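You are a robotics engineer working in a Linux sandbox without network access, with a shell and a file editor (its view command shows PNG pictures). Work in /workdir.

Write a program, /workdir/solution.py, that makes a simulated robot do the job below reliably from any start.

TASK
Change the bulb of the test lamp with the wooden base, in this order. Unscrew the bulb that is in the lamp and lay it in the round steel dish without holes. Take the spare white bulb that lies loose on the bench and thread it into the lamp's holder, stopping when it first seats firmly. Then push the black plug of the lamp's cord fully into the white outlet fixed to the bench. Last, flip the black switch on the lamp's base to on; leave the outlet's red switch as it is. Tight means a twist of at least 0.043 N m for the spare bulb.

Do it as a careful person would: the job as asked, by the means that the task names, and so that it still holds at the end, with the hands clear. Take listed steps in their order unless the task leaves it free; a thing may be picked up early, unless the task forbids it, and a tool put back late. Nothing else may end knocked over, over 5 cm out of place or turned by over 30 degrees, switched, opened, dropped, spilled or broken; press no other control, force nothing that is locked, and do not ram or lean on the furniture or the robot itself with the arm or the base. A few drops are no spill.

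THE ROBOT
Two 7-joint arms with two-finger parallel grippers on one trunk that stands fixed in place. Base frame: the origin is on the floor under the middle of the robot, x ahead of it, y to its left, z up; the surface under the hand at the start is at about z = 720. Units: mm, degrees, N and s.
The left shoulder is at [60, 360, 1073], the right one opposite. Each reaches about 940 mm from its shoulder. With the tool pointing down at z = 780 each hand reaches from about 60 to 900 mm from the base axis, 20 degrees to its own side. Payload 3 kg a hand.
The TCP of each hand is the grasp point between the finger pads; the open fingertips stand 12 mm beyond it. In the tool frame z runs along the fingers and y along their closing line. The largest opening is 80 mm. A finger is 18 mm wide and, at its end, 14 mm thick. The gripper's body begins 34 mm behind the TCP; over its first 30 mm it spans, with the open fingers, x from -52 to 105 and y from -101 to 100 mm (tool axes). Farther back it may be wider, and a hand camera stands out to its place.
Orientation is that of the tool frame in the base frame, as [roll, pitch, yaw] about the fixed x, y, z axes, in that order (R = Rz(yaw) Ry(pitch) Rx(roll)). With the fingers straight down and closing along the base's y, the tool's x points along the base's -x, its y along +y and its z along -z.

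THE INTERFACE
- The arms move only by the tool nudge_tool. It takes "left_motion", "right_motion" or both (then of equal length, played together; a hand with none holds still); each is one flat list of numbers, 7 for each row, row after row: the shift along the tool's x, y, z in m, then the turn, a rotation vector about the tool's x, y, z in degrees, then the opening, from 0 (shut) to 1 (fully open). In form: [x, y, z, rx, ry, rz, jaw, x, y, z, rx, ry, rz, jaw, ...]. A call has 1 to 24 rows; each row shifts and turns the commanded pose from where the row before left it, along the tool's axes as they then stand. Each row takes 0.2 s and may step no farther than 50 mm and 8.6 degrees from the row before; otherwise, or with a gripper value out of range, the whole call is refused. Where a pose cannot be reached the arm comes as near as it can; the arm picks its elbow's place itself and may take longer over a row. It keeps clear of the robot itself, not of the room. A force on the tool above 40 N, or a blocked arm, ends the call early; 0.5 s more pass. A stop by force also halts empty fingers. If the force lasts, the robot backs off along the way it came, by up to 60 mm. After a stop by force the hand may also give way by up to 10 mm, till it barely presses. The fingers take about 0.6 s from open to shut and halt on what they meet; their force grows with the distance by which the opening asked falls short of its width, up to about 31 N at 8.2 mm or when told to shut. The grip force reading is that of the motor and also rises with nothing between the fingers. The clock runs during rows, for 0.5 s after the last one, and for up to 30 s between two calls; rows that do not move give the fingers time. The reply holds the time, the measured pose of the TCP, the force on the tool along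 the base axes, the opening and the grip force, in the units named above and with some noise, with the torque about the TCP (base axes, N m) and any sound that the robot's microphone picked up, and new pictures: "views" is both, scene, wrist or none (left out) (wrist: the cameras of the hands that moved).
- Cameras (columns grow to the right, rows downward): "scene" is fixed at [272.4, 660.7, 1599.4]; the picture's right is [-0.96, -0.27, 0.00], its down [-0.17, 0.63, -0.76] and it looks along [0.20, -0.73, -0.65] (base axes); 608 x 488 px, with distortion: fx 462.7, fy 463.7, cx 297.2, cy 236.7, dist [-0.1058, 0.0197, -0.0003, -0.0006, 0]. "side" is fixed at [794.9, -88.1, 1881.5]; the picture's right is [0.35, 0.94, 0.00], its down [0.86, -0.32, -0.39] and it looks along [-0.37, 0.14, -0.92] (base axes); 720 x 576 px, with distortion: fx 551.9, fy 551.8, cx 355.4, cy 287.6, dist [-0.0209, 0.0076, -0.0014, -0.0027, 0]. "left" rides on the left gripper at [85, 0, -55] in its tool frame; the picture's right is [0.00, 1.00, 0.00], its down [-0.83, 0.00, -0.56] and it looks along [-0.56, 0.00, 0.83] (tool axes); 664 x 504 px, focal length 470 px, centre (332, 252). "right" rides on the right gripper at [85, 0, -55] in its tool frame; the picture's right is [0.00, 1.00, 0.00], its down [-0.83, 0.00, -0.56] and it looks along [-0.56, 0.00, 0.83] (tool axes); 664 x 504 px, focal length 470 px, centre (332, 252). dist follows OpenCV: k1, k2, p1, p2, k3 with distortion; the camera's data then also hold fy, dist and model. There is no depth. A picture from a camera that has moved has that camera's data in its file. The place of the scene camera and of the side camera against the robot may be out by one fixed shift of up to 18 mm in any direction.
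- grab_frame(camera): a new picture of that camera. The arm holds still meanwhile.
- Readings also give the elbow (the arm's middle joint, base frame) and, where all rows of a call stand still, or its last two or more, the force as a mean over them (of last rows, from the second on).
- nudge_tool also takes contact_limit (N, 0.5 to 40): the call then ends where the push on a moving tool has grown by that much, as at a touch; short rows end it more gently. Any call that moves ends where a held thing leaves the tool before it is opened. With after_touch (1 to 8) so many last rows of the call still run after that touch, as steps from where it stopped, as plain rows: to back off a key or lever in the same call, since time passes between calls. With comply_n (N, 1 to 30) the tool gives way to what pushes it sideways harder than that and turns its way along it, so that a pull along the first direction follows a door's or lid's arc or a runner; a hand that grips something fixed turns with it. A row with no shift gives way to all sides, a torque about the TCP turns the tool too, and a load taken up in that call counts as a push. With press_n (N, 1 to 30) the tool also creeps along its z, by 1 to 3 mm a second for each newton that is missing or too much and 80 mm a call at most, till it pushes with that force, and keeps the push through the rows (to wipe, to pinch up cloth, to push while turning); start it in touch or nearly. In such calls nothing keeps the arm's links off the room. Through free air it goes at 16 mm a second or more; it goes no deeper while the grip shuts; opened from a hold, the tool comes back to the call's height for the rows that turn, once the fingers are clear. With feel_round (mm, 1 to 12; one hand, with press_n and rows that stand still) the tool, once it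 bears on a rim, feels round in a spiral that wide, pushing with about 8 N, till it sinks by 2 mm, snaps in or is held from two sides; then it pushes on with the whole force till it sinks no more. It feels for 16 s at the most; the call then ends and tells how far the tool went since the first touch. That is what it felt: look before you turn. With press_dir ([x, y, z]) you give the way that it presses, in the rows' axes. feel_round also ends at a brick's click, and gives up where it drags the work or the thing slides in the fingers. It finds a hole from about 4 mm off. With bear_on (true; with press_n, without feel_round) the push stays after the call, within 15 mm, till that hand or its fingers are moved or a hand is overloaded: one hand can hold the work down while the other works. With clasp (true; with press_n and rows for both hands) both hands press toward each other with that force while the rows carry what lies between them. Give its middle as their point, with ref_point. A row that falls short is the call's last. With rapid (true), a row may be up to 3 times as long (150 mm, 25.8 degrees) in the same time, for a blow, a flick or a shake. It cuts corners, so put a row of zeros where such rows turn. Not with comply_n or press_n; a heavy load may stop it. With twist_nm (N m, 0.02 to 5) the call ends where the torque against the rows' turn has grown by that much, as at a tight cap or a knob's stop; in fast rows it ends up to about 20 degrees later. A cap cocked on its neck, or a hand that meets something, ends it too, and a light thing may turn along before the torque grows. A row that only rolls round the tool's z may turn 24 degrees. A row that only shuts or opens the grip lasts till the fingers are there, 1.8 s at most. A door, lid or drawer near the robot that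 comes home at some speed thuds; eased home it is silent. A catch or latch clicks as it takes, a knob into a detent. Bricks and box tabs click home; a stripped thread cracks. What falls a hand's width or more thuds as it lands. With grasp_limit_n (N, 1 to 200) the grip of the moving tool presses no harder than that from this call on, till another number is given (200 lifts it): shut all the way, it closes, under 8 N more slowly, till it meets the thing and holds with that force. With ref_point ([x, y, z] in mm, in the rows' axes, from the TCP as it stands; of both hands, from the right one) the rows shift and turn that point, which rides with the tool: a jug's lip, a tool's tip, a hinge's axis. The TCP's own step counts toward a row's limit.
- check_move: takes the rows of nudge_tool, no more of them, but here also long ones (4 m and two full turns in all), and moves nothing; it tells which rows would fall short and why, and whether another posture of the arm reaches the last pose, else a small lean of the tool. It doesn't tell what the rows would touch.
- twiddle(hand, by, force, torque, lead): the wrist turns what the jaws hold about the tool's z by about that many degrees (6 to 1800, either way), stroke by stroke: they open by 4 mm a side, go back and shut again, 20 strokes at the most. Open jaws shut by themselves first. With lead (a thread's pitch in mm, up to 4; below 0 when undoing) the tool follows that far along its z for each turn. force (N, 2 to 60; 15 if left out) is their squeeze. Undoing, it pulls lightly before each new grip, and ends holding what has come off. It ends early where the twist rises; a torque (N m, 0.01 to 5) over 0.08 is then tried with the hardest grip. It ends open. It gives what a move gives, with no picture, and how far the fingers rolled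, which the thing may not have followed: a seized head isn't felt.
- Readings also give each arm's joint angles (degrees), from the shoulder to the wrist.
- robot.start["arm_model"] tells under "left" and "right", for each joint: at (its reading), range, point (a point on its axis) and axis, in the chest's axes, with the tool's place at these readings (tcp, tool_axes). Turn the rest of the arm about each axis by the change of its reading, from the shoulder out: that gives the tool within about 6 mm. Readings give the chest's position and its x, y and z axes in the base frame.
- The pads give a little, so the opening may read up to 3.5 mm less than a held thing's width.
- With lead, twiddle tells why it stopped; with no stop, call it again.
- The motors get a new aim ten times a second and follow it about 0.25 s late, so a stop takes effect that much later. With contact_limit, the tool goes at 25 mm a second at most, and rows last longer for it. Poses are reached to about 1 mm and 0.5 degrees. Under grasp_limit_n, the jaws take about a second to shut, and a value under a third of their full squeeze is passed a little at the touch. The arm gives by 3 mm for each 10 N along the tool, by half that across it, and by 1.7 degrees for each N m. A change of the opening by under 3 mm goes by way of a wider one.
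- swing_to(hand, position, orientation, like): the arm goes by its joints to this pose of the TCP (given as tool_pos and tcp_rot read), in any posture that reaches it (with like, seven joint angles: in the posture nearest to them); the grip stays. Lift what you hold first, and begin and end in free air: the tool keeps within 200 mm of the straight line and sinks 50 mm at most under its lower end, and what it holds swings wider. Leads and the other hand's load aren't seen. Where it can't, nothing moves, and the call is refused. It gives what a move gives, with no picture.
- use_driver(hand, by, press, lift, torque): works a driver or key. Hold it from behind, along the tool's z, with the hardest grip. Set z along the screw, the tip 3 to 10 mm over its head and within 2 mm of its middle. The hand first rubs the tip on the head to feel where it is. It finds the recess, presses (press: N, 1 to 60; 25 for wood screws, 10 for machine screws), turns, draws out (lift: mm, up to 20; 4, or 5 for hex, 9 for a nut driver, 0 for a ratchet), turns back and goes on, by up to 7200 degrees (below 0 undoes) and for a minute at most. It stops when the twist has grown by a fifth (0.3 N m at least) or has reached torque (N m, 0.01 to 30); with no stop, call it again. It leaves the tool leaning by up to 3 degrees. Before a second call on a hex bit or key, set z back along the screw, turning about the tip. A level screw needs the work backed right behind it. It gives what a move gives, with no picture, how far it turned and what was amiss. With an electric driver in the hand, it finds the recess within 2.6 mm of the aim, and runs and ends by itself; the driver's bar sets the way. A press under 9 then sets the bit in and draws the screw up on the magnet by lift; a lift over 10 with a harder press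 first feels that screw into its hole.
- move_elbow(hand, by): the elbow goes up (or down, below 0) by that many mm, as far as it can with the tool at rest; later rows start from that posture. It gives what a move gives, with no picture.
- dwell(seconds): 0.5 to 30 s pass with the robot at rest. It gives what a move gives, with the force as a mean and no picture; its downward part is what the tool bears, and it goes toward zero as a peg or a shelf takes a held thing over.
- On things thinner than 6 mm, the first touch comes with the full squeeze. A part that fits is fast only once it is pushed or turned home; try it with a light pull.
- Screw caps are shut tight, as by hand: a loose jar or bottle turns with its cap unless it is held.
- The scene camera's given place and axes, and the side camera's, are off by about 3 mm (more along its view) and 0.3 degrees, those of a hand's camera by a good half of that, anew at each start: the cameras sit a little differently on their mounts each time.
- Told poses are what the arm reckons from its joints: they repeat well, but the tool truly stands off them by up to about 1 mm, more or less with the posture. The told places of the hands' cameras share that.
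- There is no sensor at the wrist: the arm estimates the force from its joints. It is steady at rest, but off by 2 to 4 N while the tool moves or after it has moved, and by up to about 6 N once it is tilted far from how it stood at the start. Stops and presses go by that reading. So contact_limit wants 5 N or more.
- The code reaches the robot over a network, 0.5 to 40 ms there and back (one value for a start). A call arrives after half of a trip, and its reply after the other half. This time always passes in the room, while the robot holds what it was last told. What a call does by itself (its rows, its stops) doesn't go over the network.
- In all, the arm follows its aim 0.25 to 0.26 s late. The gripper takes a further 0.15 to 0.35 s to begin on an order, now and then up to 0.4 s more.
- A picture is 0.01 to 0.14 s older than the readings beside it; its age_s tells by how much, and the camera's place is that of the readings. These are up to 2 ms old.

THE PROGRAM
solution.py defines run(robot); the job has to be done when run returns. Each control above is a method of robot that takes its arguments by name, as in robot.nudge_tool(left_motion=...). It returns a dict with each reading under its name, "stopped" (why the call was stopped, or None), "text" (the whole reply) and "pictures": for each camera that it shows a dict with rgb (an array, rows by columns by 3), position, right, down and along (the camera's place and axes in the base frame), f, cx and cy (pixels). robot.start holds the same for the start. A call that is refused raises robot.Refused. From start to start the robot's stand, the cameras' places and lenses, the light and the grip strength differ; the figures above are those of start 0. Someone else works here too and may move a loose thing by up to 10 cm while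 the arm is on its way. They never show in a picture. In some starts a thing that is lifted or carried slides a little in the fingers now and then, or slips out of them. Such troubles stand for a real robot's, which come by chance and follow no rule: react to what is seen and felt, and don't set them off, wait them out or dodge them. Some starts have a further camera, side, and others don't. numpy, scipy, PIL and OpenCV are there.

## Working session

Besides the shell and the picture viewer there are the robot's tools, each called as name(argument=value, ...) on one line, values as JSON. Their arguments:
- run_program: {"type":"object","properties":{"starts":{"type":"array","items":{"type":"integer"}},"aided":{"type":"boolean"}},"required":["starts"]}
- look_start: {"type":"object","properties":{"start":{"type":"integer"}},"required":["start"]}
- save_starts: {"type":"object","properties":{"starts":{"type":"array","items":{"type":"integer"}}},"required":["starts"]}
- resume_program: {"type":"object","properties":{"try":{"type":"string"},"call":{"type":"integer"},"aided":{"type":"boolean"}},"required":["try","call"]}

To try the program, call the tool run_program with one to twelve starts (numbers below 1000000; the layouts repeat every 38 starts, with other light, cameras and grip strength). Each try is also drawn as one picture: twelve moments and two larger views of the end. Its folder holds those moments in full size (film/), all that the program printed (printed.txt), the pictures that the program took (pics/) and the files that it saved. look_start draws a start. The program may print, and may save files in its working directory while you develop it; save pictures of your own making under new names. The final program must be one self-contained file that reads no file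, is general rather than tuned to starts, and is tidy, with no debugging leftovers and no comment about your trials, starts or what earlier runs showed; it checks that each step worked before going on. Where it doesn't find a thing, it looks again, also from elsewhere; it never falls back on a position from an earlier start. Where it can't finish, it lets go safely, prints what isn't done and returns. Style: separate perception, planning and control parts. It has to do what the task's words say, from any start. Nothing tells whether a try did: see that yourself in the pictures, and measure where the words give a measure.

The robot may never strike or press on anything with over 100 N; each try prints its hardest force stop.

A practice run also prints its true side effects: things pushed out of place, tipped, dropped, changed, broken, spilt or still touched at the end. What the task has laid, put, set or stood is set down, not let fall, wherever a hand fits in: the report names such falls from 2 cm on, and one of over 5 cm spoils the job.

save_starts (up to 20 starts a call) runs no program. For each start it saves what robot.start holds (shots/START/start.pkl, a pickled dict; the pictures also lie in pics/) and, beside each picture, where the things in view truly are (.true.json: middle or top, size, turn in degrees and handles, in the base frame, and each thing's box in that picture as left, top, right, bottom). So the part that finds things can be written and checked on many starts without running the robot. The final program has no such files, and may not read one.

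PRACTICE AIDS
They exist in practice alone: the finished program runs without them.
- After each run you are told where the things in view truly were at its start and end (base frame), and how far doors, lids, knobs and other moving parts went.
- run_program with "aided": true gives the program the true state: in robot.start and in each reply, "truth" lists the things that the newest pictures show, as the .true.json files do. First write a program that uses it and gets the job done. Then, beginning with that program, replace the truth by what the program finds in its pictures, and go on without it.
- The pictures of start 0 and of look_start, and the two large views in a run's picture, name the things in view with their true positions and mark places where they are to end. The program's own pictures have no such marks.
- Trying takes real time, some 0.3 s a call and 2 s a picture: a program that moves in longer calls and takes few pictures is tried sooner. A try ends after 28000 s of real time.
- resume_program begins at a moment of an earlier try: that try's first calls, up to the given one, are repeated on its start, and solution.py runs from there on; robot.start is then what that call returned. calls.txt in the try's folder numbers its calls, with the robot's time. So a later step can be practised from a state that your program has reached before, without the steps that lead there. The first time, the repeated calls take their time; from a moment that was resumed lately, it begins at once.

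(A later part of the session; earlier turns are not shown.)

```bash
cd /workdir/dev; cat p1_shapes.py p2_core.py p3_find.py
```

```text
# ----------------------------------------------------------------------------------------------------------------------
# Shapes
# ----------------------------------------------------------------------------------------------------------------------

@dataclass
class Part:
    """A convex piece of one tone. A shape is a list of parts, in which the later ones cover the earlier ones."""
    tone: str
    vertices: np.ndarray
    shaded_below: float = -np.inf


# Lamp: origin on the bench under the holder's axis, the switch towards -x.
HOLDER_RIM = 62.0
LAMP = [
    Part("yellow", rounded_box((-60, 50), (-50, 50), (0, 24), 3), shaded_below=18),
    Part("white", lathe([(28, 24.2), (28, 31)])),
    Part("white", rounded_box((-57, -29), (-14, 14), (24, 31), 2)),
    Part("black", Pose((-43, 0, 32), turn("y", -12))(rounded_box((-10.8, 10.8), (-6.8, 6.8), (-0.2, 6.3), 1.5))),
    Part("white", lathe([(20, 31), (20, HOLDER_RIM - 1), (19, HOLDER_RIM)])),
    Part("hollow", lathe([(14.6, HOLDER_RIM)])),
]

# Bulb: origin in the middle of the globe, the foot towards -z.
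BULB_FOOT = np.array([0.0, 0.0, -69.5])
THREAD_PITCH = 3.6
SEATED_HEIGHT, LOOSE_HEIGHT = 112.0, 117.4  # of the globe over the lamp's origin, at the two ends of the thread
LYING_TILT = 76.0
CAP = Part("steel", lathe([(12.9, -63), (12.9, -48)]))
NECK = Part("white", lathe([(13.17, -47.85), (15.92, -32.65)]))
GLOBE = Part("white", lathe([(15.92, -32.65), (27, -14.15), (30, 0), (27, 14), (16.25, 25.8), (0, 30)]))
BULB = [CAP, NECK, GLOBE]

# Plug: origin between the roots of the pins, which point along x; z is square to the flat sides.
PIN_TIPS = np.array([17.0, 0.0, 0.0])
PINS = [Part("yellow", Pose((0, y, 0), turn("y", 90))(lathe([(1.85, 0), (1.85, 15.6), (0.95, 17)], sides=24)))
        for y in (-9.5, 9.5)]
PLUG_BODY = [
    Part("black", grid((-36.3, -28), (-8.7, 8.7), (-7.5, 7.5))),
    Part("black", np.vstack([grid((-21.5, -0.3), (-13.6, 13.6), (-7.5, 7.5)), grid([-28], (-8.7, 8.7), (-7.5, 7.5))])),
]
PLUG_SCREW = [Part("white", lathe([(2.35, 6.8)], (-14, 0), sides=24))]

# Outlet: origin on the bench under the middle between the holes, the red switch towards -y.
OUTLET_FACE = 36.0
OUTLET = [
    Part("white", rounded_box((-26, 26), (-70, 26), (0, OUTLET_FACE), 3.1)),
    Part("red", Pose((0, -51.9, 37), turn("y", 12))(rounded_box((-10.7, 10.7), (-6.8, 6.8), (-0.7, 5.8), 1.5))),
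    *[Part("hollow", lathe([(2.35, OUTLET_FACE)], (0, side * 9.5), sides=24)) for side in (-1, 1)],
    *[Part("hollow", grid((-3.4, 3.4), (side * 5.9, side * 7.4), [OUTLET_FACE])) for side in (-1, 1)],
]

# Dish: origin on the bench under its middle.
DISH_FLOOR, DISH_RIM, DISH_RADIUS = 14.0, 42.0, 75.0
DISH = [Part("white", lathe([(DISH_RADIUS, DISH_RIM)]))]


def plugged_in(outlet, facing):
    """The pose of a plug that is fully in the outlet, with its z towards the outlet's -x (0) or +x (180)."""
    return outlet @ Pose((0, 0, OUTLET_FACE), turn("z", facing + 180) @ turn("y", 90))


def spots(radii, z, sides=10):
    return lathe([(r, z) for r in radii], sides=sides)


@dataclass
class Kind:
    """How a thing looks as it rests on a level surface, for finding it without a guess.

    The patches name a colour and points of the thing that show it; the first patch is a single point.
    """
    parts: list
    rest: Pose
    patches: list
    is_round: bool = False


LAMP_KIND = Kind(LAMP[:5], Pose(), [
    ("black", [(-43, 0, 37)]),
    ("black", grid((-48, -38), (-3, 3), [37])),
    ("pale", grid((-52, -43, -34), (-11, 11), [31])),
    ("yellow", grid((-50, -25, 0, 20, 40), (-41, -33, 33, 41), [24])),
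    ("not yellow", grid((-50, -25, 0, 20, 40), (-64, 64), [24])),
])
OUTLET_KIND = Kind(OUTLET, Pose(), [
    ("red", [(0, -52, 42)]),
    ("red", grid((-6, 6), (-55, -49), [42])),
    ("white", grid((-19, 19), (-62, -40, -15, 0, 18), [OUTLET_FACE])),
    ("not white", grid((-15, 15), (-90, 46), [OUTLET_FACE])),
])
DISH_KIND = Kind(DISH, Pose(), [
    ("pale", [(0, 0, DISH_RIM)]),
    ("smooth", spots((15, 30), DISH_FLOOR)),
    ("pale", spots((15, 30), DISH_FLOOR)),
    ("grey", spots((62, 71), DISH_RIM, 16)),
    ("not grey", spots((79, 85), DISH_RIM, 16)),
], is_round=True)
STANDING_BULB = Kind([NECK, GLOBE], Pose(-BULB_FOOT), [
    ("white", [(0, 0, 0)]),
    ("white", spots((14, 26), 0)),
    ("not white", spots([38], 0, 16)),
], is_round=True)
LYING_BULB = Kind([NECK, GLOBE], Pose((0, 0, 28.5), turn("y", LYING_TILT)), [
    ("white", [(0, 0, 0)]),
    ("white", grid([0], (-25, 0, 25), (-8, 8))),
    ("white", grid([0], (-9, 9), (-36, -43))),
    ("not white", [(0, -36, 0), (0, 36, 0), (0, -26, 26), (0, 26, 26), (0, 0, 37), (0, -24, -40), (0, 24, -40)]),
])
PLUG_KIND = Kind(PINS + PLUG_BODY, Pose((0, 0, 7.5)), [
    ("black", [(-22, 0, 7)]),
    ("black", np.vstack([grid((-4, -11, -18), (-9, 9), [7]), grid([-32], (-4, 4), [7])])),
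    ("not black", np.vstack([grid((-5, -20, -33), (-21, 21), [7]), grid([7], (-10, 0, 10), [7])])),
    ("near yellow", grid((5, 9, 13), (-9.5, 9.5), [0])),
])


@dataclass
class Thing:
    kind: Kind
    pose: Pose


# ----------------------------------------------------------------------------------------------------------------------
# Perception
# ----------------------------------------------------------------------------------------------------------------------

# For each tone, the mix of red, green and blue that falls most when passing out of a part of that tone.
EDGE_MIX = {
    "white": (0.0, 0.3, 0.7),
    "hollow": (0.0, -0.3, -0.7),
    "black": (-1.0, -0.3, 0.0),
    "yellow": (0.0, 2.0, -2.0),
    "steel": (-1.3, 0.0, 1.3),
    "red": (1.0, -1.0, 0.0),
}
LEAST_EDGE = 0.012


class View:
    """A white-balanced picture, with the poses of the camera and of the tool when it was taken."""

    def __init__(self, image, camera, focal, centre, tool, gap):
        self.image, self.camera, self.focal, self.centre, self.tool = image, camera, focal, centre, tool
        self._mixes = {}
        self.blind = np.zeros(image.shape[:2], np.uint8)
        for side in (-1, 1):
            finger = grid((-13, 13), (side * (gap / 2 + 2), side * (gap / 2 + 22)), (-30, 15))
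            self.blind |= self.cover(self.outline(tool(finger))[0], 0)

    def project(self, points):
        local = self.camera.inverse()(points)
        return local[..., :2] / np.maximum(local[..., 2:], 1.0) * self.focal + self.centre

    def at_height(self, pixels, z):
        """Where the lines of sight through these pixels cross the level z."""
        rays = np.c_[(pixels - self.centre) / self.focal, np.ones(len(pixels))] @ self.camera.R.T
        return self.camera.p + rays * (z - self.camera.p[2]) / np.minimum(rays[:, 2:], -1e-3)

    def lookup(self, layer, pixels, outside):
        """The values of a picture-sized layer at these pixels."""
        cols, rows = np.moveaxis(np.rint(pixels).astype(int), -1, 0)
        inside = (cols >= 3) & (cols < layer.shape[1] - 3) & (rows >= 3) & (rows < layer.shape[0] - 3)
        return np.where(inside, layer[rows * inside, cols * inside], outside)

    def outline(self, vertices):
        """Points along the outline of a convex solid: their pixels, outward normals and places in space."""
        pixels = self.project(vertices)
        ring = cv2.convexHull(pixels.astype(np.float32), returnPoints=False).ravel()
        ring = np.append(ring, ring[0])
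        sides = np.diff(pixels[ring], axis=0)
        lengths = np.linalg.norm(sides, axis=1) + 1e-9
        way = np.r_[0, np.cumsum(lengths)]
        stations = np.linspace(0, way[-1], int(np.clip(way[-1] / 2.5, 8, 300)), endpoint=False)
        places = np.stack([np.interp(stations, way, vertices[ring, k]) for k in range(3)], axis=1)
        along = (sides / lengths[:, None])[np.searchsorted(way, stations, "right") - 1]
        return self.project(places), np.c_[along[:, 1], -along[:, 0]], places

    def cover(self, outline, margin):
        """A mask of what lies inside an outline or within so many pixels of it."""
        mask = np.zeros(self.image.shape[:2], np.uint8)
        polygon = np.rint(np.clip(outline, -5000, 5000)).astype(np.int32)
        cv2.fillPoly(mask, [polygon], 1)
        return cv2.polylines(mask, [polygon], True, 1, 2 * margin + 1)

    def edges(self, tone, pixels, normals, reach):
        """How far along each normal the edge of a part of that tone lies, and how strong it is."""
        if tone not in self._mixes:
            self._mixes[tone] = cv2.GaussianBlur(self.image @ np.float32(EDGE_MIX[tone]), (0, 0), 0.8)
        steps = np.arange(-reach - 1, reach + 1.1, 0.5)
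        spots = (pixels[:, None] + normals[:, None] * steps[:, None]).astype(np.float32)
        profile = cv2.remap(self._mixes[tone], spots, None, cv2.INTER_LINEAR, borderMode=cv2.BORDER_REPLICATE)
        fall = profile[:, :-2] - profile[:, 2:]
        before, middle, after = fall[:, :-2], fall[:, 1:-1], fall[:, 2:]
        steps = steps[2:-2]
        peaks = middle * ((middle >= before) & (middle > after))
        best = np.argmax(peaks * np.exp(-0.7 * (steps / reach) ** 2), axis=1)
        before, peak, after = (values[np.arange(len(best)), best] for values in (before, peaks, after))
        fine = 0.25 * (after - before) / np.maximum(2 * peak - before - after, 1e-6)
        return steps[best] + np.clip(fine, -0.25, 0.25), peak


def visible_outlines(view, parts, pose, in_front):
    """For each part, the stretch of its outline that nothing hides and that stands out from what is behind it."""
    outlines = [view.outline(pose(part.vertices)) for part in parts]
    covers = [view.cover(outline[0], 2) for outline in outlines]
    blind = view.blind
    for vertices in in_front:
        blind = blind | view.cover(view.outline(vertices)[0], 4)
    for i, (part, (pixels, normals, places)) in enumerate(zip(parts, outlines)):
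        hidden = view.lookup(blind, pixels, 1)
        for j, other in enumerate(parts):
            if j > i or (j < i and other.tone == part.tone):
                hidden = hidden | view.lookup(covers[j], pixels, 1)
        shown = (hidden == 0) & (pose.inverse()(places)[:, 2] > part.shaded_below)
        if shown.any():
            yield part, pixels[shown], normals[shown], places[shown]


def fit(view, parts, guess, play, reach=10, in_front=(), axes=np.eye(3)):
    """Move a shape until its outlines lie on the edges in the picture.

    play tells how far the guess may be off: shifts along, then turns about the three axes. Returns the pose and
    the share of the outline that found its edge.
    """
    pose, support = guess, 0.0
    scaled = np.kron(np.eye(2), axes) / np.r_[play[:3], np.radians(play[3:])]
    stiffness = scaled @ scaled.T
    for width in [w for w in (30, 20, 14, 10, 7, 5, 4, 3) if w <= reach] + [2, 2, 2]:
        slopes, offsets, strengths = [], [], []
        for part, pixels, normals, places in visible_outlines(view, parts, pose, in_front):
            offset, strength = view.edges(part.tone, pixels, normals, width)
            local = view.camera.inverse()(places)
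            slope = np.c_[normals, -(normals * local[:, :2]).sum(axis=1) / local[:, 2]]
            slope = (slope * view.focal / local[:, 2:]) @ view.camera.R.T
            slopes.append(np.c_[slope, np.cross(places - pose.p, slope)])
            offsets.append(offset)
            strengths.append(strength)
        if sum(map(len, offsets)) < 20:
            return guess, 0.0
        slopes, offsets, strengths = map(np.concatenate, (slopes, offsets, strengths))
        trust = np.clip(strengths / LEAST_EDGE - 0.7, 0, 3) / 3
        gone = np.r_[pose.p - guess.p, Rotation.from_matrix(pose.R @ guess.R.T).as_rotvec()]
        step = np.zeros(6)
        for scale in np.geomspace(width / 2, width / 4, 4):
            weighted = slopes.T * trust / (1 + ((offsets - slopes @ step) / scale) ** 2)
            step = np.linalg.solve(weighted @ slopes + stiffness, weighted @ offsets - stiffness @ gone)
        pose = Pose(pose.p + step[:3], Rotation.from_rotvec(step[3:]).as_matrix() @ pose.R)
        support = float(np.mean((np.abs(offsets - slopes @ step) < 1.3) & (strengths > LEAST_EDGE)))
    return pose, support


def ramp(values, low, high):
    return np.clip((values - low) / (high - low), 0, 1)


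def colour_layers(view):
    """For each colour name, how well each pixel fits it, from 0 to 1."""
    image = cv2.GaussianBlur(view.image, (0, 0), 1.0) + 0.01
    red, green, blue = cv2.split(image)
    light = image.mean(axis=2)
    light /= np.median(light)
    grey = ramp(1 - image.min(axis=2) / image.max(axis=2), 0.28, 0.15)
    hue = (green - blue) / np.maximum(red - blue, 0.02)
    grain = cv2.blur(np.abs(light - cv2.blur(light, (7, 7))), (7, 7)) / light
    layers = {
        "grey": grey,
        "pale": grey * ramp(light, 0.85, 1.15),
        "white": grey * ramp(light, 1.1, 1.5),
        "black": grey * ramp(light, 0.95, 0.7),
        "yellow": ramp((green - blue) / red, 0.18, 0.24) * ramp(hue, 0.42, 0.48),
        "red": ramp((red - green) / red, 0.42, 0.55),
        "smooth": ramp(grain, 0.04, 0.015),
    }
    layers["near yellow"] = cv2.dilate(layers["yellow"], np.ones((5, 5), np.uint8))
    layers.update({"not " + name: 1 - layer for name, layer in list(layers.items())})
    return layers


def resting_play(kind):
    return 6, 6, 1, 0.1, 0.1, 0.01 if kind.is_round else 10


def search(view, kind, level=BENCH_Z, in_front=()):
    """What may be things of a kind resting on that level in the picture, as pairs of quality and thing."""
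    layers = colour_layers(view)
    colour, anchor = kind.patches[0]
    anchor = kind.rest(anchor[0])
    stride = max(2, round(2.5 * view.focal / (view.camera.p[2] - level)))
    seeds = np.argwhere(((layers[colour] > 0.5) & (view.blind == 0))[::stride, ::stride])[:, ::-1] * stride
    places = view.at_height(seeds, level + anchor[2])
    candidates = []
    for heading in [0] if kind.is_round else range(0, 360, 10):
        R = turn("z", heading)
        origins, scores = places - R @ anchor, np.ones(len(places))
        for colour, points in kind.patches[1:]:
            pixels = view.project(origins[:, None] + kind.rest(points) @ R.T)
            scores = scores * view.lookup(layers[colour], pixels, 0.3).mean(axis=1)
            origins, scores = origins[scores > 0.2], scores[scores > 0.2]
        candidates += [(scores[i], Pose(origins[i], R) @ kind.rest) for i in np.argsort(-scores)[:600]]
    candidates.sort(key=lambda candidate: -candidate[0])
    found = []
    for _ in range(5):
        if not candidates:
            break
        score, guess = candidates[0]
        candidates = [c for c in candidates if flat_distance(c[1].p, guess.p) > 35]
        pose, support = fit(view, kind.parts, guess, resting_play(kind), 3 * stride, in_front)
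        found.append((support * np.sqrt(score), Thing(kind, pose)))
    return found


def recognise(view, name, known, in_front=(), expected=None):
    """Search the picture for the thing of that name; a poorer likeness will do where it is expected."""
    def lines_up(thing, other, height, room):
        if other is None:
            return False
        place = other.pose.p + height * UP
        return flat_distance(view.at_height(view.project([thing.pose.p]), place[2])[0], place) < room

    if name.endswith("bulb"):
        lookalikes = ("lamp", SEATED_HEIGHT, 25), ("outlet", OUTLET_FACE, 30), ("dish", DISH_RIM, 65), ("spare bulb", 0, 35)
        hits = [(quality, thing) for kind in (STANDING_BULB, LYING_BULB) for quality, thing in search(view, kind)
                if not any(lines_up(thing, known.get(other), *zone) for other, *zone in lookalikes if other != name)]
    elif name == "plug":
        hits = [(quality * (0.6 if lines_up(thing, known.get("lamp"), 24, 80) else 1), thing)
                for level in (0, 18, OUTLET_FACE) for quality, thing in search(view, PLUG_KIND, BENCH_Z + level)]
    else:
        hits = search(view, {"lamp": LAMP_KIND, "outlet": OUTLET_KIND, "dish": DISH_KIND}[name], in_front=in_front)
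    quality, thing = max(hits, key=lambda hit: hit[0], default=(0, None))
    return thing if quality > 0.5 or (quality > 0.2 and lines_up(thing, expected, 0, 20)) else None


def best_fit(fits, least):
    """The pose of the first fit that is convincing, else of the best one with the least support asked, else None."""
    best = None
    for pose, support in fits:
        if support > 0.85:
            return pose
        if support > least:
            best, least = pose, support
    return best


def solids(parts, pose):
    return [pose(part.vertices) for part in parts]


def follow(view, thing, in_front=()):
    """The thing as the picture shows it, if it is still about where it was; else None."""
    kind = thing.kind
    pose = best_fit((fit(view, kind.parts, thing.pose, resting_play(kind), reach, in_front) for reach in (7, 20)), 0.68)
    return pose and Thing(kind, pose)


def follow_lamp(view, lamp, bulb=None, turned=0.0):
    """The lamp's pose, seen past a bulb (by default one in its holder), if it has turned by up to that much."""
    in_front = solids(BULB, bulb or lamp.raised(LOOSE_HEIGHT))
    guesses = [lamp @ Pose(R=turn("z", angle)) for angle in np.linspace(0, turned, 1 + int(abs(turned) // 6))]
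    return best_fit((fit(view, LAMP, guess, (5, 5, 5, 0.03, 0.03, 10), reach, in_front)
                     for guess in guesses for reach in (7, 20)), 0.72)


def bulb_in_holder(view, lamp):
    """The pose of a bulb that stands in the lamp's holder, or None."""
    guess = Pose(lamp.p).raised(SEATED_HEIGHT + 3)
    pose, support = fit(view, [GLOBE], guess, (1, 1, 5, 0.3, 0.3, 0.01), 20, solids([NECK], guess))
    in_place = flat_distance(pose.p, lamp.p) < 8 and -3 < pose.p[2] - lamp.p[2] - SEATED_HEIGHT < 12
    return pose if support > 0.5 and in_place else None


def bulb_in_dish(view, dish):
    """The bulb that lies in the dish, or None."""
    guesses = [Pose(dish.p, turn("z", heading)) @ Pose((along, aside, DISH_FLOOR)) @ LYING_BULB.rest
               for heading in (0, 180, 45, -45, 90, -90, 135, -135)
               for along, aside in ((18, 0), (15, 15), (15, -15), (30, 0))]
    fits = (fit(view, LYING_BULB.parts, guess, (10, 10, 2, 1, 1, 20), 30) for guess in guesses)
    pose = best_fit((result for result in fits if flat_distance(result[0].p, dish.p) < DISH_RADIUS - 25), 0.6)
    return pose and Thing(LYING_BULB, pose)


def held_bulb(view, grip):
    """The pose of the bulb in the fingers, from the pose in the tool that it last had; or None."""
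    guesses = [view.tool @ Pose(R=turn("y", swing)) @ grip for swing in (0, 12, -12)]
    return best_fit((fit(view, [NECK, GLOBE], guess, (5, 5, 5, 8, 8, 0.01), reach, axes=guess.R)
                     for guess in guesses for reach in (7, 30)), 0.7)


def held_plug(view, grip):
    """The pose of the plug in the fingers, from the pose in the tool that it last had; or None."""
    def fit_pins(slide, swing, marks):
        guess = view.tool @ Pose(R=turn("y", swing)) @ grip @ Pose((slide, 0, 0))
        rough, _ = fit(view, PINS + PLUG_BODY + marks, guess, (5, 2, 5, 0.3, 8, 2), 20, axes=guess.R)
        roots = [rough(grid((-8, -0.5), (-14, 14), (-7, 7)))]
        return fit(view, PINS + marks, rough, (3, 3, 3, 0.3, 5, 1), 3, roots, rough.R)

    slips = (0, 0), (5, 0), (-5, 0), (10, 0), (0, 20), (0, -20), (6, 20), (6, -20)
    return best_fit((fit_pins(*slip, marks) for marks in (PLUG_SCREW, []) for slip in slips), 0.7)


def plug_gap(view, outlet):
    """How far a plug that stands in the outlet is from its face; None if there is no such plug."""
    home = plugged_in(outlet, 0)
    pose = best_fit((fit(view, PLUG_BODY + PLUG_SCREW, home.raised(gap), (0.05, 1, 5, 1, 0.1, 0.1), 14)
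                     for gap in (0, 5, 10, 15)), 0.45)
    return pose and pose.p[2] - home.p[2]


def is_lit(view, lamp):
    """Whether the lamp's bulb glows: it is then bright all over, with no shading."""
    pixels = view.project(lamp(grid((-12, 0, 12), (-12, 0, 12), SEATED_HEIGHT + np.array([-12, 0, 12]))))
    darker, lighter = np.percentile(view.lookup(view.image.mean(axis=2), pixels, 0), [15, 85])
    return darker > max(0.88 * lighter, 1.5 * np.median(view.image))


def bare_spots(view):
    """Places where the picture shows a hand's width of empty bench."""
    layers = colour_layers(view)
    taken = np.maximum.reduce([layers["grey"], layers["yellow"], layers["red"], view.blind])
    places = grid(np.arange(250, 800, 20), np.arange(-500, 400, 20), [BENCH_Z])
    around = view.project(places[:, None] + spots((8, 16, 24, 32, 40), 0, 24))
    return places[(view.lookup(taken, around, 1) > 0.5).sum(axis=1) < 2]


class Eye:
    """The camera on an arm's hand."""

    def __init__(self, robot, arm):
        self.robot, self.arm = robot, arm
        picture = robot.start["pictures"][arm.side]
        axes = np.array([picture["right"], picture["down"], picture["along"]]).T
        self.mount = arm.pose.inverse() @ Pose(picture["position"], Rotation.from_matrix(axes).as_matrix())
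        self.white = None

    @staticmethod
    def _white_point(rgb):
        colours = cv2.blur(rgb, (5, 5)).reshape(-1, 3)
        paleness = colours.min(axis=1)
        low, high = np.percentile(paleness, [95, 99])
        white = np.median(colours[(paleness >= low) & (paleness <= high)], axis=0)
        return np.float32(255 * white / white.mean())

    def look(self):
        picture = self.robot.grab_frame(camera=self.arm.side)["pictures"][self.arm.side]
        rgb, tool = np.float32(picture["rgb"]), self.arm.pose
        if self.white is None:
            self.white = self._white_point(rgb)
        centre = np.array([picture["cx"], picture["cy"]]) - 0.5
        return View(rgb / self.white, tool @ self.mount, picture["f"], centre, tool, self.arm.gap)

    def calibrate(self, views, places):
        """Correct the camera's mount, from where one point of the bench seems to be from several sides."""
        system = np.vstack([np.c_[np.eye(3)[:, :2], -view.camera.R] for view in views])
        seen = np.concatenate([place - BENCH_Z * UP for place in places])
        solution = np.linalg.lstsq(system, seen, rcond=None)[0]
        agrees = np.abs(system @ solution - seen).max() < 1.5
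        if agrees:
            self.mount = self.mount @ Pose(solution[2:])
        return agrees
```

```bash
cd /workdir/dev; cat wrap.py x_dropplug.py show.py ed.py; ls /workdir/runs | tail -20
```

```text
# ---- dev wrapper ----
_run=run
def run(robot):
    import sys,pickle,traceback,time
    np.set_printoptions(precision=1,suppress=True,linewidth=220)
    real=sys.stdout; log=open('log.txt','w',buffering=1)
    class Tee:
        def write(s,t): real.write(t); log.write(t)
        def flush(s): pass
    sys.stdout=Tee()
    S=dict(n=0,t=0,truth={},job=None,calls=0)
    def L(*a): print('%6.1f c%d'%(S['t'],S['calls']),*a,file=log)
    def fmt(x):
        if isinstance(x,Pose): return 'P%s h%.1f t%.1f'%(x.p,x.heading,x.tilt)
        if isinstance(x,Thing): return fmt(x.pose)
        if isinstance(x,View): return 'v%d'%x.n
        if isinstance(x,(tuple,list)) and len(x)<5: return '('+', '.join(map(fmt,x))+')'
        if isinstance(x,(float,np.floating)): return '%.2f'%x
        if isinstance(x,(str,int,bool,np.bool_)) or x is None: return str(x)
        if isinstance(x,np.ndarray) and x.size<7: return str(x)
        return '_'
    def trace(o,n,enter=False):
        f=o[n] if isinstance(o,dict) else getattr(o,n)
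        def g(*a,**k):
            if enter: L('>>',n,*[fmt(x) for x in a[1:]]); HOOK(n,a)
            r=f(*a,**k)
            if not enter: L('  ',n,*[y for y in map(fmt,a) if y!='_' and (y[0]!='P' or not isinstance(o,dict))],k or '','->',fmt(r))
            return r
        if isinstance(o,dict): o[n]=g
        else: setattr(o,n,g)
    G=globals()
    for n in 'recognise follow follow_lamp bulb_in_holder bulb_in_dish held_bulb held_plug plug_gap is_lit'.split(): trace(G,n)
    for n in [n for n in vars(Job) if not n.startswith('_') and n not in('relief','carried','choose','pick','view_of','bare_spots_near','over_lamp','watch_lamp','watch_bulb','watch_plug','travel','lamp_follows','plug_home','watch_outlet','rise_to') and callable(vars(Job)[n])]: trace(Job,n,True)
    trace(Eye,'calibrate')
    ji=Job.__init__
    def ji2(s,r): ji(s,r); S['job']=s
    Job.__init__=ji2
    class Rb:
        start=robot.start; Refused=robot.Refused
        def nudge_tool(s,**k):
            k=MOTION(k); r=robot.nudge_tool(**k); S['t']=r['clock']; S['calls']+=1
            ex=[x for x in r['text'].split('\n') if not x.startswith(('left_','right_','chest','clock','stopped')) and 'joints allow' not in x]
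            L('    mv',sys._getframe(2).f_code.co_name,{a:b for a,b in k.items() if 'motion' not in a and a!='press_dir'} or '',r['right_tool_pos'],r['right_tcp_rot'],'F',r['right_ft_force'],'Tz',r['right_torque'][2],'g',r['right_finger_gap'],(r['stopped'] or '')[:70],ex or '')
            return r
        def check_move(s,**k):
            r=robot.check_move(**k); S['calls']+=1; L('    chk',r['text'][:160].replace('\n',' | ')); return r
        def grab_frame(s,**k):
            r=robot.grab_frame(**k); S['calls']+=1; S['raw']=r
            for t in r.get('truth',[]):
                if t['name'] in('test lamp','lamp bulb','spare bulb','parts dish','black lamp plug','lamp switch'):
                    v=(t.get('centre',t.get('top')),t.get('yaw',t.get('now')),t.get('tilt'))
                    if S['truth'].get(t['name'])!=v: L('      TRUE',t['name'],*v)
                    S['truth'][t['name']]=v
            return r
        def __getattr__(s,n): return getattr(robot,n)
    lk=Eye.look
    def look(s):
        v=lk(s); S['n']+=1; v.n=S['n']; j=S['job']
        pickle.dump(dict(cam=(v.camera.p,v.camera.R),tool=(v.tool.p,v.tool.R),f=v.focal,c=v.centre,gap=s.arm.gap,white=s.white,truth=S['raw'].get('truth'),
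            png=cv2.imencode('.png',S['raw']['pictures']['right']['rgb'])[1],things={k:(t.pose.p,t.pose.R) for k,t in j.things.items()},grip=j.load and (j.load.grip.p,j.load.grip.R)),open('v%03d.pkl'%v.n,'wb'))
        return v
    Eye.look=look
    G.update(S=S,L=L,fmt=fmt)
    try: MAIN(Rb())
    except Exception: traceback.print_exc(file=sys.stdout)
    print('t=%.0f pics=%d calls=%d'%(S['t'],S['n'],S['calls']),'mount',S['job'].eye.mount.p)
    sys.stdout=real
def HOOK(name,args): pass
def MAIN(robot): _run(robot)
def MOTION(k): return k
X=dict(arm=None,left=5)
import random
def HOOK(name,args):
    if name=='line_up_with_outlet' and X['left']>0: X['arm']=random.choice([0,0,0,1,2]); X['left']-=1
def MOTION(k):
    if X['arm'] is not None:
        X['arm']-=1
        if X['arm']>=0: return k
        X['arm']=None
        m=np.array(k['right_motion']).reshape(-1,7); n=len(m); i=random.randrange(n//3,min(n+1,18))
        m=np.vstack([m,np.zeros((max(0,i+7-n),7))]); m[i:i+3,6]=0.55
        print('INJECT drop at row',i,'of',n); k=dict(k,right_motion=m.ravel().tolist())
    return k
def MAIN(robot):
    global ATTEMPTS
    ATTEMPTS=14
    job=Job(robot); job.survey(); job.check_holder("old bulb"); print(carry_out(job,job.plug_in))
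from dl import *; use('p0_head','p1_shapes','p2_core','p3_find')
ims=[]
for a in sys.argv[1:]:
    run,ns=a.split(':')
    for n in ns.split(','):
        n=int(n)
        if n<0: n+=len(glob.glob('/workdir/runs/%s/v*.pkl'%run))+1
        im=cv2.resize(loadv(run,n).rgb[...,::-1],(498,378),interpolation=cv2.INTER_AREA); cv2.putText(im,'%s v%d'%(run,n),(3,12),0,.45,(0,255,255),1); ims.append(im)
sheet(ims,min(3,len(ims)))
def sub(f,a,b,n=1):
    s=open(f).read(); assert s.count(a)>=1,(f,a)
    if n==1: assert s.count(a)==1,(f,a,s.count(a))
    open(f,'w').write(s.replace(a,b))
def between(f,a,b,new):
    """replace from the start of a up to the start of b"""
    s=open(f).read(); assert s.count(a)==1,(a,s.count(a)); i=s.index(a); j=s.index(b,i+1) if b else len(s)
    open(f,'w').write(s[:i]+new+s[j:])
016_start22
016_start23
016_start24
016_start25
016_start26
016_start27
016_start28
016_start29
017_start0
017_start1
017_start2
017_start3
018_start0
018_start1
018_start2
018_start3
019_start0
019_start1
019_start2
019_start3
```

```bash
cd /workdir/runs/019_start1; ls; cat printed.txt; grep -n -v "chk\|   follow\|recognise" log.txt | tail -90 | cut -c1-220
```

```text
calls.txt
film
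film.png
log.txt
pics
printed.txt
solution.py
v001.pkl
v002.pkl
v003.pkl
v004.pkl
v005.pkl
v006.pkl
v007.pkl
v008.pkl
v009.pkl
v010.pkl
v011.pkl
v012.pkl
v013.pkl
v014.pkl
v015.pkl
v016.pkl
v017.pkl
v018.pkl
v019.pkl
v020.pkl
v021.pkl
v022.pkl
v023.pkl
v024.pkl
v025.pkl
v026.pkl
v027.pkl
v028.pkl
v029.pkl
v030.pkl
v031.pkl
v032.pkl
v033.pkl
v034.pkl
v035.pkl
v036.pkl
v037.pkl
v038.pkl
v039.pkl
v040.pkl
v041.pkl
v042.pkl
v043.pkl
v044.pkl
v045.pkl
v046.pkl
v047.pkl
v048.pkl
v049.pkl
v050.pkl
v051.pkl
v052.pkl
v053.pkl
v054.pkl
v055.pkl
v056.pkl
v057.pkl
v058.pkl
v059.pkl
v060.pkl
v061.pkl
v062.pkl
v063.pkl
v064.pkl
v065.pkl
v066.pkl
v067.pkl
v068.pkl
v069.pkl
v070.pkl
v071.pkl
v072.pkl
v073.pkl
v074.pkl
v075.pkl
v076.pkl
v077.pkl
v078.pkl
v079.pkl
v080.pkl
v081.pkl
v082.pkl
v083.pkl
v084.pkl
v085.pkl
v086.pkl
v087.pkl
v088.pkl
v089.pkl
v090.pkl
v091.pkl
v092.pkl
v093.pkl
v094.pkl
v095.pkl
v096.pkl
v097.pkl
v098.pkl
v099.pkl
v100.pkl
v101.pkl
v102.pkl
v103.pkl
v104.pkl
v105.pkl
v106.pkl
v107.pkl
v108.pkl
INJECT drop at row 2 of 4
Setback: what the hand held has slipped out.
Setback: the hand cannot get to where it is needed.
Setback: the plug is nowhere to be seen.
Setback: the plug is nowhere to be seen.
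Setback: the plug is nowhere to be seen.
Setback: the plug is nowhere to be seen.
Setback: the plug is nowhere to be seen.
Setback: the plug is nowhere to be seen.
Setback: the plug is nowhere to be seen.
Setback: the plug is nowhere to be seen.
Setback: the plug is nowhere to be seen.
Setback: the plug is nowhere to be seen.
Setback: the plug is nowhere to be seen.
Setback: the plug is nowhere to be seen.
the plug is nowhere to be seen
t=461 pics=108 calls=264 mount [ 85.4   0.6 -53.7]
579: 350.9 c200       TRUE black lamp plug [459.0, 14.0, 1089.0] -40.0 19
584: 355.0 c201     mv move  [538.9, -320.2, 1218.6] [179.9, -19.9, -179.9] F [-0.2, -0.8, -2.7] Tz 0.04 g 79.7  
585: 355.0 c202       TRUE black lamp plug [519.0, -352.0, 1167.0] -50.0 24
590: 359.5 c203     mv move  [640.9, -100.3, 1170.0] [179.9, -10.2, 179.8] F [0.5, -1.1, -2.2] Tz 0.0 g 79.7  
591: 359.5 c204       TRUE black lamp plug [623.0, -132.0, 1115.0] -47.0 27
596: 363.9 c205     mv move  [421.4, -200.5, 1048.7] [-179.9, -29.8, -179.9] F [1.6, -2.3, -2.1] Tz -0.04 g 79.7  
597: 363.9 c206       TRUE black lamp plug [404.0, -235.0, 997.0] -54.0 21
602: 366.8 c207     mv move  [419.8, 50.5, 1050.6] [-179.8, -30.1, 179.7] F [1.8, -1.7, -3.5] Tz -0.02 g 79.7  
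603: 366.8 c208       TRUE black lamp plug [403.0, 7.0, 998.0] -53.0 20
608: 369.2 c209     mv move  [620.5, 49.7, 1019.9] [179.8, -15.2, -179.8] F [-0.2, -1.4, -1.6] Tz -0.08 g 79.7  
609: 369.2 c210       TRUE black lamp plug [607.0, 10.0, 963.0] -53.0 25
614: 372.5 c211     mv move  [619.4, -249.5, 1019.8] [179.8, -14.8, -179.7] F [1.3, 0.2, -1.2] Tz 0.05 g 79.7  
615: 372.5 c212       TRUE black lamp plug [601.0, -284.0, 966.0] -47.0 24
620:Setback: the plug is nowhere to be seen.
621: 372.5 c212 >> let_go
622: 375.4 c213     mv move  [480.1, -150.0, 939.5] [-179.9, 0.1, 179.5] F [-0.2, -0.4, -0.4] Tz 0.07 g 79.7  
623: 375.4 c213 >> plug_in
624: 375.4 c213 >> pick_up_plug
625: 375.4 c213 >> shift_plug
626: 375.4 c213 >> home_in plug _
627: 375.4 c213 >> look_round plug
628: 377.9 c214     mv move  [509.8, -98.9, 1230.5] [-179.9, -29.6, -179.7] F [0.8, -1.7, -3.0] Tz -0.08 g 79.7  
629: 377.9 c215       TRUE black lamp plug [487.0, -140.0, 1181.0] -47.0 17
634: 380.7 c216     mv move  [480.3, 69.4, 1139.8] [-179.9, -20.3, 179.8] F [2.1, -0.6, -3.0] Tz 0.02 g 79.7  
635: 380.7 c217       TRUE black lamp plug [460.0, 13.0, 1088.0] -40.0 19
640: 384.6 c218     mv move  [540.2, -318.5, 1219.9] [179.8, -19.9, -179.9] F [-0.1, -1.3, -2.3] Tz -0.02 g 79.7  
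641: 384.6 c219       TRUE black lamp plug [520.0, -353.0, 1168.0] -49.0 22
646: 388.4 c220     mv move  [640.2, -101.2, 1169.2] [-179.8, -10.0, 179.8] F [-0.2, -1.1, -1.3] Tz 0.15 g 79.7  
647: 388.4 c221       TRUE black lamp plug [622.0, -141.0, 1114.0] -46.0 23
652: 392.1 c222     mv move  [419.2, -199.9, 1050.6] [179.7, -30.2, -179.6] F [1.9, -1.3, -1.7] Tz -0.07 g 79.7  
653: 392.1 c223       TRUE black lamp plug [404.0, -238.0, 999.0] -48.0 23
658: 395.7 c224     mv move  [421.3, 48.0, 1049.2] [-179.7, -29.8, 179.6] F [0.8, 0.4, -1.7] Tz 0.11 g 79.7  
659: 395.7 c225       TRUE black lamp plug [405.0, 9.0, 997.0] -55.0 21
664: 398.8 c226     mv move  [619.5, 51.5, 1019.4] [180.0, -14.9, -179.8] F [0.6, -1.6, -1.4] Tz -0.1 g 79.7  
665: 398.8 c227       TRUE black lamp plug [608.0, 11.0, 963.0] -53.0 26
670: 402.1 c228     mv move  [619.3, -249.7, 1019.6] [179.8, -14.9, -179.7] F [-0.1, -0.8, -2.3] Tz 0.13 g 79.7  
671: 402.1 c229       TRUE black lamp plug [600.0, -284.0, 966.0] -47.0 23
676:Setback: the plug is nowhere to be seen.
677: 402.1 c229 >> let_go
678: 404.9 c230     mv move  [480.5, -149.8, 940.0] [-179.8, 0.0, 179.6] F [0.5, -1.7, -0.1] Tz -0.06 g 79.7  
679: 404.9 c230 >> plug_in
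680: 404.9 c230 >> pick_up_plug
681: 404.9 c230 >> shift_plug
682: 404.9 c230 >> home_in plug _
683: 404.9 c230 >> look_round plug
684: 407.6 c231     mv move  [510.6, -100.2, 1231.3] [179.9, -30.2, -179.9] F [1.8, -0.9, -2.4] Tz 0.11 g 79.7  
685: 407.6 c232       TRUE black lamp plug [488.0, -141.0, 1183.0] -48.0 16
690: 410.4 c233     mv move  [480.2, 70.0, 1139.7] [-179.9, -20.1, -179.9] F [1.4, -1.5, -1.3] Tz 0.04 g 79.7  
691: 410.4 c234       TRUE black lamp plug [462.0, 15.0, 1088.0] -41.0 20
696: 414.4 c235     mv move  [540.3, -319.3, 1218.7] [179.8, -20.1, -179.7] F [0.4, -0.6, -2.5] Tz -0.02 g 79.7  
697: 414.4 c236       TRUE black lamp plug [520.0, -353.0, 1167.0] -49.0 21
702: 418.1 c237     mv move  [640.6, -101.1, 1170.6] [-180.0, -9.7, 179.7] F [0.3, -1.4, -1.7] Tz -0.03 g 79.7  
703: 418.1 c238       TRUE black lamp plug [622.0, -142.0, 1115.0] -46.0 22
708: 421.7 c239     mv move  [420.0, -200.6, 1050.2] [179.9, -30.1, 180.0] F [1.6, -0.2, -1.9] Tz 0.12 g 79.7  
709: 421.7 c240       TRUE black lamp plug [404.0, -237.0, 999.0] -48.0 23
714: 424.5 c241     mv move  [419.1, 50.0, 1050.1] [-179.9, -30.2, -180.0] F [1.7, -2.3, -2.1] Tz -0.05 g 79.7  
715: 424.5 c242       TRUE black lamp plug [404.0, 4.0, 998.0] -53.0 21
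720: 426.9 c243     mv move  [620.2, 50.4, 1020.0] [180.0, -15.1, -179.9] F [1.3, -1.2, -1.1] Tz -0.05 g 79.7  
721: 426.9 c244       TRUE black lamp plug [607.0, 10.0, 963.0] -53.0 23
726: 430.2 c245     mv move  [619.9, -250.0, 1020.3] [179.9, -15.0, -179.8] F [-0.3, 0.5, -2.6] Tz 0.01 g 79.7  
727: 430.2 c246       TRUE black lamp plug [601.0, -284.0, 967.0] -48.0 23
732:Setback: the plug is nowhere to be seen.
733: 430.2 c246 >> let_go
734: 433.1 c247     mv move  [480.8, -150.2, 939.1] [-179.8, 0.3, 179.9] F [-0.1, -1.7, -0.7] Tz -0.05 g 79.7  
735: 433.1 c247 >> plug_in
736: 433.1 c247 >> pick_up_plug
737: 433.1 c247 >> shift_plug
738: 433.1 c247 >> home_in plug _
739: 433.1 c247 >> look_round plug
740: 435.6 c248     mv move  [509.8, -100.3, 1229.8] [179.8, -29.8, -179.8] F [0.5, -2.4, -3.5] Tz -0.06 g 79.7  
741: 435.6 c249       TRUE black lamp plug [488.0, -142.0, 1181.0] -47.0 15
746: 438.6 c250     mv move  [480.6, 70.2, 1139.8] [-179.9, -20.4, 179.6] F [0.4, -1.3, -3.0] Tz 0.1 g 79.7  
747: 438.6 c251       TRUE black lamp plug [459.0, 27.0, 1088.0] -46.0 18
752: 442.6 c252     mv move  [541.1, -320.8, 1220.8] [179.8, -19.9, -179.9] F [-0.1, 0.2, -3.4] Tz 0.03 g 79.7  
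753: 442.6 c253       TRUE black lamp plug [520.0, -354.0, 1170.0] -49.0 21
758: 446.2 c254     mv move  [640.4, -99.2, 1169.2] [-179.8, -10.3, 179.8] F [1.1, -0.3, -0.9] Tz -0.04 g 79.7  
759: 446.2 c255       TRUE black lamp plug [624.0, -139.0, 1115.0] -46.0 23
764: 449.8 c256     mv move  [420.3, -200.2, 1048.2] [-180.0, -29.5, -179.8] F [3.0, 0.2, -1.1] Tz 0.08 g 79.7  
765: 449.8 c257       TRUE black lamp plug [405.0, -236.0, 998.0] -52.0 21
770: 452.7 c258     mv move  [419.6, 50.3, 1051.2] [179.9, -30.2, -179.7] F [1.2, -2.5, -1.8] Tz 0.01 g 79.7  
771: 452.7 c259       TRUE black lamp plug [406.0, 6.0, 1000.0] -54.0 21
776: 455.1 c260     mv move  [620.0, 48.7, 1019.6] [179.8, -15.2, 179.9] F [0.6, 0.1, -1.3] Tz -0.03 g 79.7  
777: 455.1 c261       TRUE black lamp plug [608.0, 9.0, 963.0] -54.0 24
782: 458.4 c262     mv move  [620.3, -249.1, 1021.0] [-179.8, -15.0, 179.9] F [1.5, -0.4, -1.9] Tz -0.01 g 79.7  
783: 458.4 c263       TRUE black lamp plug [601.0, -284.0, 969.0] -48.0 22
788:Setback: the plug is nowhere to be seen.
789: 458.4 c263 >> let_go
790: 461.2 c264     mv move  [479.6, -150.6, 939.8] [180.0, 0.1, 179.9] F [-0.1, -1.3, -2.0] Tz -0.05 g 79.7  
791:the plug is nowhere to be seen
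792:t=461 pics=108 calls=264 mount [ 85.4   0.6 -53.7]
```

```bash
cd /workdir/runs/019_start1; grep -n -v "chk" log.txt | sed -n '/INJECT/,$p' | head -90 | cut -c1-200
```

```text
60:INJECT drop at row 2 of 4
61:  43.6 c28     mv move  [610.7, -50.2, 801.8] [-178.3, 45.8, -178.6] F [-2.7, -0.3, 0.4] Tz -0.21 g 0.0  
62:Setback: what the hand held has slipped out.
63:  43.6 c28 >> let_go
64:  43.6 c28 >> release
65:  44.5 c29     mv open  [610.7, -50.2, 801.8] [-178.3, 45.8, -178.6] F [-2.9, -0.5, 0.4] Tz -0.18 g 14.1  
66:  46.1 c30     mv move  [575.2, -49.6, 836.2] [-178.4, 45.8, -178.6] F [-1.6, -1.3, 0.4] Tz -0.23 g 14.1  
67:  47.6 c31     mv open  [575.1, -49.5, 836.2] [-178.4, 45.8, -178.6] F [-1.9, -0.2, 0.5] Tz -0.32 g 79.7  
68:  50.2 c32     mv move  [479.2, -151.1, 940.1] [180.0, 0.4, 180.0] F [0.3, -0.3, -1.2] Tz -0.03 g 79.7  
69:  50.2 c32 >> plug_in
70:  50.2 c32 >> pick_up_plug
71:  50.2 c32 >> home_in plug _
72:  50.2 c32 >> look_round plug
73:  52.7 c33     mv move  [510.2, -99.2, 1230.1] [180.0, -30.0, -179.9] F [0.6, 0.2, -2.2] Tz 0.0 g 79.7  
74:  52.7 c34       TRUE black lamp plug [672.0, -33.0, 730.0] -143.0 73
75:  52.7 c34    recognise v9 lamp ()  -> P[ 701.3 -230.4  720.5] h0.1 t0.0
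76:  52.7 c34    recognise v9 outlet ()  -> P[620.8 -50.3 720.9] h-0.0 t0.0
77:  52.7 c34    recognise v9 dish ()  -> P[480.6  88.2 721.9] h0.0 t0.0
78:  52.7 c34    recognise v9 plug ()  -> P[667.6 -26.  727.5] h132.7 t0.0
80:  56.5 c36     mv move  [684.7, -27.5, 868.4] [180.0, -25.3, 180.0] F [1.3, -1.3, -1.6] Tz 0.03 g 79.7  
81:  56.5 c37    follow v10 ()  -> None
82:  56.5 c37    recognise v10 plug ()  -> P[666.1 -25.3 727.5] h130.4 t0.0
83:  56.5 c37 >> home_in plug _
84:Setback: the hand cannot get to where it is needed.
85:  56.5 c37 >> let_go
86:  56.5 c37 >> release
87:  58.5 c38     mv move  [698.3, -28.0, 896.3] [179.8, -25.1, -180.0] F [0.3, -1.7, -2.5] Tz -0.08 g 79.7  ['right hand out of reach, approached as far as the arm can: row 4 (row 4: the arm is stret
88:  61.6 c39     mv move  [479.4, -150.4, 939.2] [179.7, 0.2, 179.9] F [-0.7, -0.3, -0.3] Tz -0.06 g 79.7  
89:  61.6 c39 >> plug_in
90:  61.6 c39 >> pick_up_plug
91:  61.6 c39 >> shift_plug
92:  61.6 c39 >> home_in plug _
94:  63.9 c41     mv move  [684.1, -25.3, 870.4] [-179.5, -24.9, 179.8] F [-1.1, -0.7, -1.5] Tz 0.04 g 79.7  
95:  63.9 c42    follow v11 ()  -> None
96:  63.9 c42    recognise v11 plug ()  -> P[665.6 -24.6 727.4] h130.6 t0.0
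98:  63.9 c43 >> room_for_plug P[665.6 -24.6 727.4] h130.6 t0.0 P[685.2 -47.3 736.5] h160.6 t180.0
100:  65.9 c45     mv move  [685.2, -48.3, 796.3] [179.6, -0.4, 160.7] F [0.3, -0.3, 0.4] Tz 0.05 g 79.7  
101:  65.9 c45 >> grasp_plug P[685.2 -47.3 736.5] h160.6 t180.0 (2, 40)
102:  67.1 c46     mv open  [685.4, -47.5, 795.7] [179.7, -0.4, 160.8] F [-0.8, 0.2, 1.0] Tz 0.06 g 44.8  
103:  68.0 c47     mv move  [685.1, -47.8, 774.6] [179.8, 0.1, 160.8] F [-0.9, -1.0, -0.7] Tz -0.07 g 44.8  
104:  72.6 c48     mv touch {'contact_limit': 8} [684.5, -47.8, 736.3] [-179.9, 0.0, 160.4] F [-0.3, -0.6, 0.9] Tz 0.04 g 44.8  
105:  72.6 c48 >> take plug (_, _, _, _) 200 (2, 40)
106:  74.4 c49     mv close {'grasp_limit_n': 200} [687.6, -45.3, 739.4] [179.6, 0.3, 159.7] F [7.1, 5.1, 1.2] Tz -0.49 g 29.1  
107:  76.2 c50     mv move  [684.8, -49.9, 796.8] [-179.5, 0.3, 160.9] F [3.6, 0.4, -3.0] Tz -0.02 g 18.6  
108:  78.1 c51     mv move  [493.9, -190.0, 797.2] [-179.5, -0.6, 131.2] F [0.2, -0.7, -0.9] Tz 0.09 g 18.2  
109:  78.1 c51 >> set_down P[ 495.5 -189.5  736.5] h130.6 t180.0
110:  79.5 c52     mv move  [496.4, -190.2, 758.9] [179.8, 0.2, 130.7] F [-1.4, -0.4, 0.8] Tz 0.13 g 18.2  
111:  80.9 c53     mv touch {'contact_limit': 5} [496.2, -189.0, 755.9] [179.8, 0.1, 130.7] F [-0.5, -0.7, -0.8] Tz -0.02 g 18.2 stopped in row 5 (right hand): the force on the tool changed by as muc 
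112:  82.0 c54     mv touch {'contact_limit': 5} [496.2, -188.9, 755.4] [179.8, 0.2, 130.7] F [-1.9, -1.0, -0.9] Tz -0.11 g 18.2 stopped in row 3 (right hand): the force on the tool changed by as muc 
113:  82.0 c54 >> release
114:  83.0 c55     mv open  [496.2, -188.9, 755.4] [179.8, 0.2, 130.7] F [-1.6, -0.9, -1.9] Tz -0.09 g 32.3  
115:  84.5 c56     mv move  [496.1, -189.0, 804.8] [179.8, 0.2, 130.7] F [-0.8, -1.3, -2.6] Tz -0.18 g 32.3  
116:  85.8 c57     mv open  [496.1, -188.9, 804.6] [179.8, 0.2, 130.3] F [0.0, -0.4, -1.3] Tz 0.03 g 79.7  
117:  85.8 c57 >> home_in plug _
119:  88.0 c59     mv move  [508.0, -162.0, 870.8] [180.0, -25.1, -179.5] F [1.4, -0.5, -2.7] Tz -0.18 g 79.7  
120:  88.0 c60       TRUE black lamp plug [485.0, -201.0, 818.0] -48.0 22
121:  88.0 c60    follow v12 ()  -> None
122:  88.0 c60    recognise v12 plug ()  -> None
123:  88.0 c60 >> look_round plug
124:  91.1 c61     mv move  [510.0, -99.5, 1229.8] [179.8, -30.0, 179.6] F [0.1, -0.4, -2.8] Tz 0.06 g 79.7  
125:  91.1 c62       TRUE black lamp plug [483.0, -146.0, 1180.0] -42.0 19
126:  91.1 c62    recognise v13 lamp ()  -> P[ 701.  -229.7  720.4] h0.2 t0.0
127:  91.1 c62    recognise v13 outlet ()  -> P[620.7 -49.7 720.8] h-0.1 t0.0
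128:  91.1 c62    recognise v13 dish ()  -> P[480.5  89.1 722.3] h-0.0 t0.0
129:  91.1 c62    recognise v13 plug ()  -> None
130:  94.3 c63     mv move  [479.1, 71.3, 1138.9] [-179.6, -19.9, 179.8] F [1.1, -1.7, -3.3] Tz 0.05 g 79.7  
131:  94.3 c64       TRUE black lamp plug [457.0, 14.0, 1085.0] -35.0 22
132:  94.3 c64    recognise v14 lamp ()  -> None
133:  94.3 c64    recognise v14 outlet ()  -> P[621.  -50.1 721.1] h-0.1 t0.0
134:  94.3 c64    recognise v14 dish ()  -> P[480.7  89.5 722. ] h0.0 t0.0
135:  94.3 c64    recognise v14 plug ()  -> None
136:  98.5 c65     mv move  [541.9, -320.3, 1218.4] [179.9, -19.9, -179.9] F [1.0, -0.6, -2.0] Tz 0.06 g 79.7  
137:  98.5 c66       TRUE black lamp plug [518.0, -357.0, 1164.0] -45.0 23
138:  98.5 c66    recognise v15 lamp ()  -> P[ 700.8 -229.7  720.1] h0.1 t0.0
139:  98.5 c66    recognise v15 outlet ()  -> P[620.1 -50.1 720.9] h0.1 t0.0
140:  98.5 c66    recognise v15 dish ()  -> None
141:  98.5 c66    recognise v15 plug ()  -> None
142: 103.5 c67     mv move  [639.8, -101.2, 1171.4] [179.8, -10.0, -179.8] F [-1.1, -0.4, -3.2] Tz -0.05 g 79.7  
143: 103.5 c68       TRUE black lamp plug [620.0, -134.0, 1114.0] -44.0 30
144: 103.5 c68    recognise v16 lamp ()  -> None
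145: 103.5 c68    recognise v16 outlet ()  -> P[620.7 -50.1 720.8] h0.0 t0.0
146: 103.5 c68    recognise v16 dish ()  -> None
147: 103.5 c68    recognise v16 plug ()  -> None
148: 108.4 c69     mv move  [419.8, -198.2, 1050.8] [-179.9, -30.3, -180.0] F [0.7, -0.8, -1.4] Tz 0.05 g 79.7  
149: 108.4 c70       TRUE black lamp plug [398.0, -234.0, 998.0] -49.0 23
150: 108.4 c70    recognise v17 lamp ()  -> None
151: 108.4 c70    recognise v17 outlet ()  -> None
152: 108.4 c70    recognise v17 dish ()  -> None
153: 108.4 c70    recognise v17 plug ()  -> None
154: 111.4 c71     mv move  [420.7, 49.8, 1049.5] [180.0, -30.0, 180.0] F [0.9, -1.7, -3.2] Tz -0.1 g 79.7  
```

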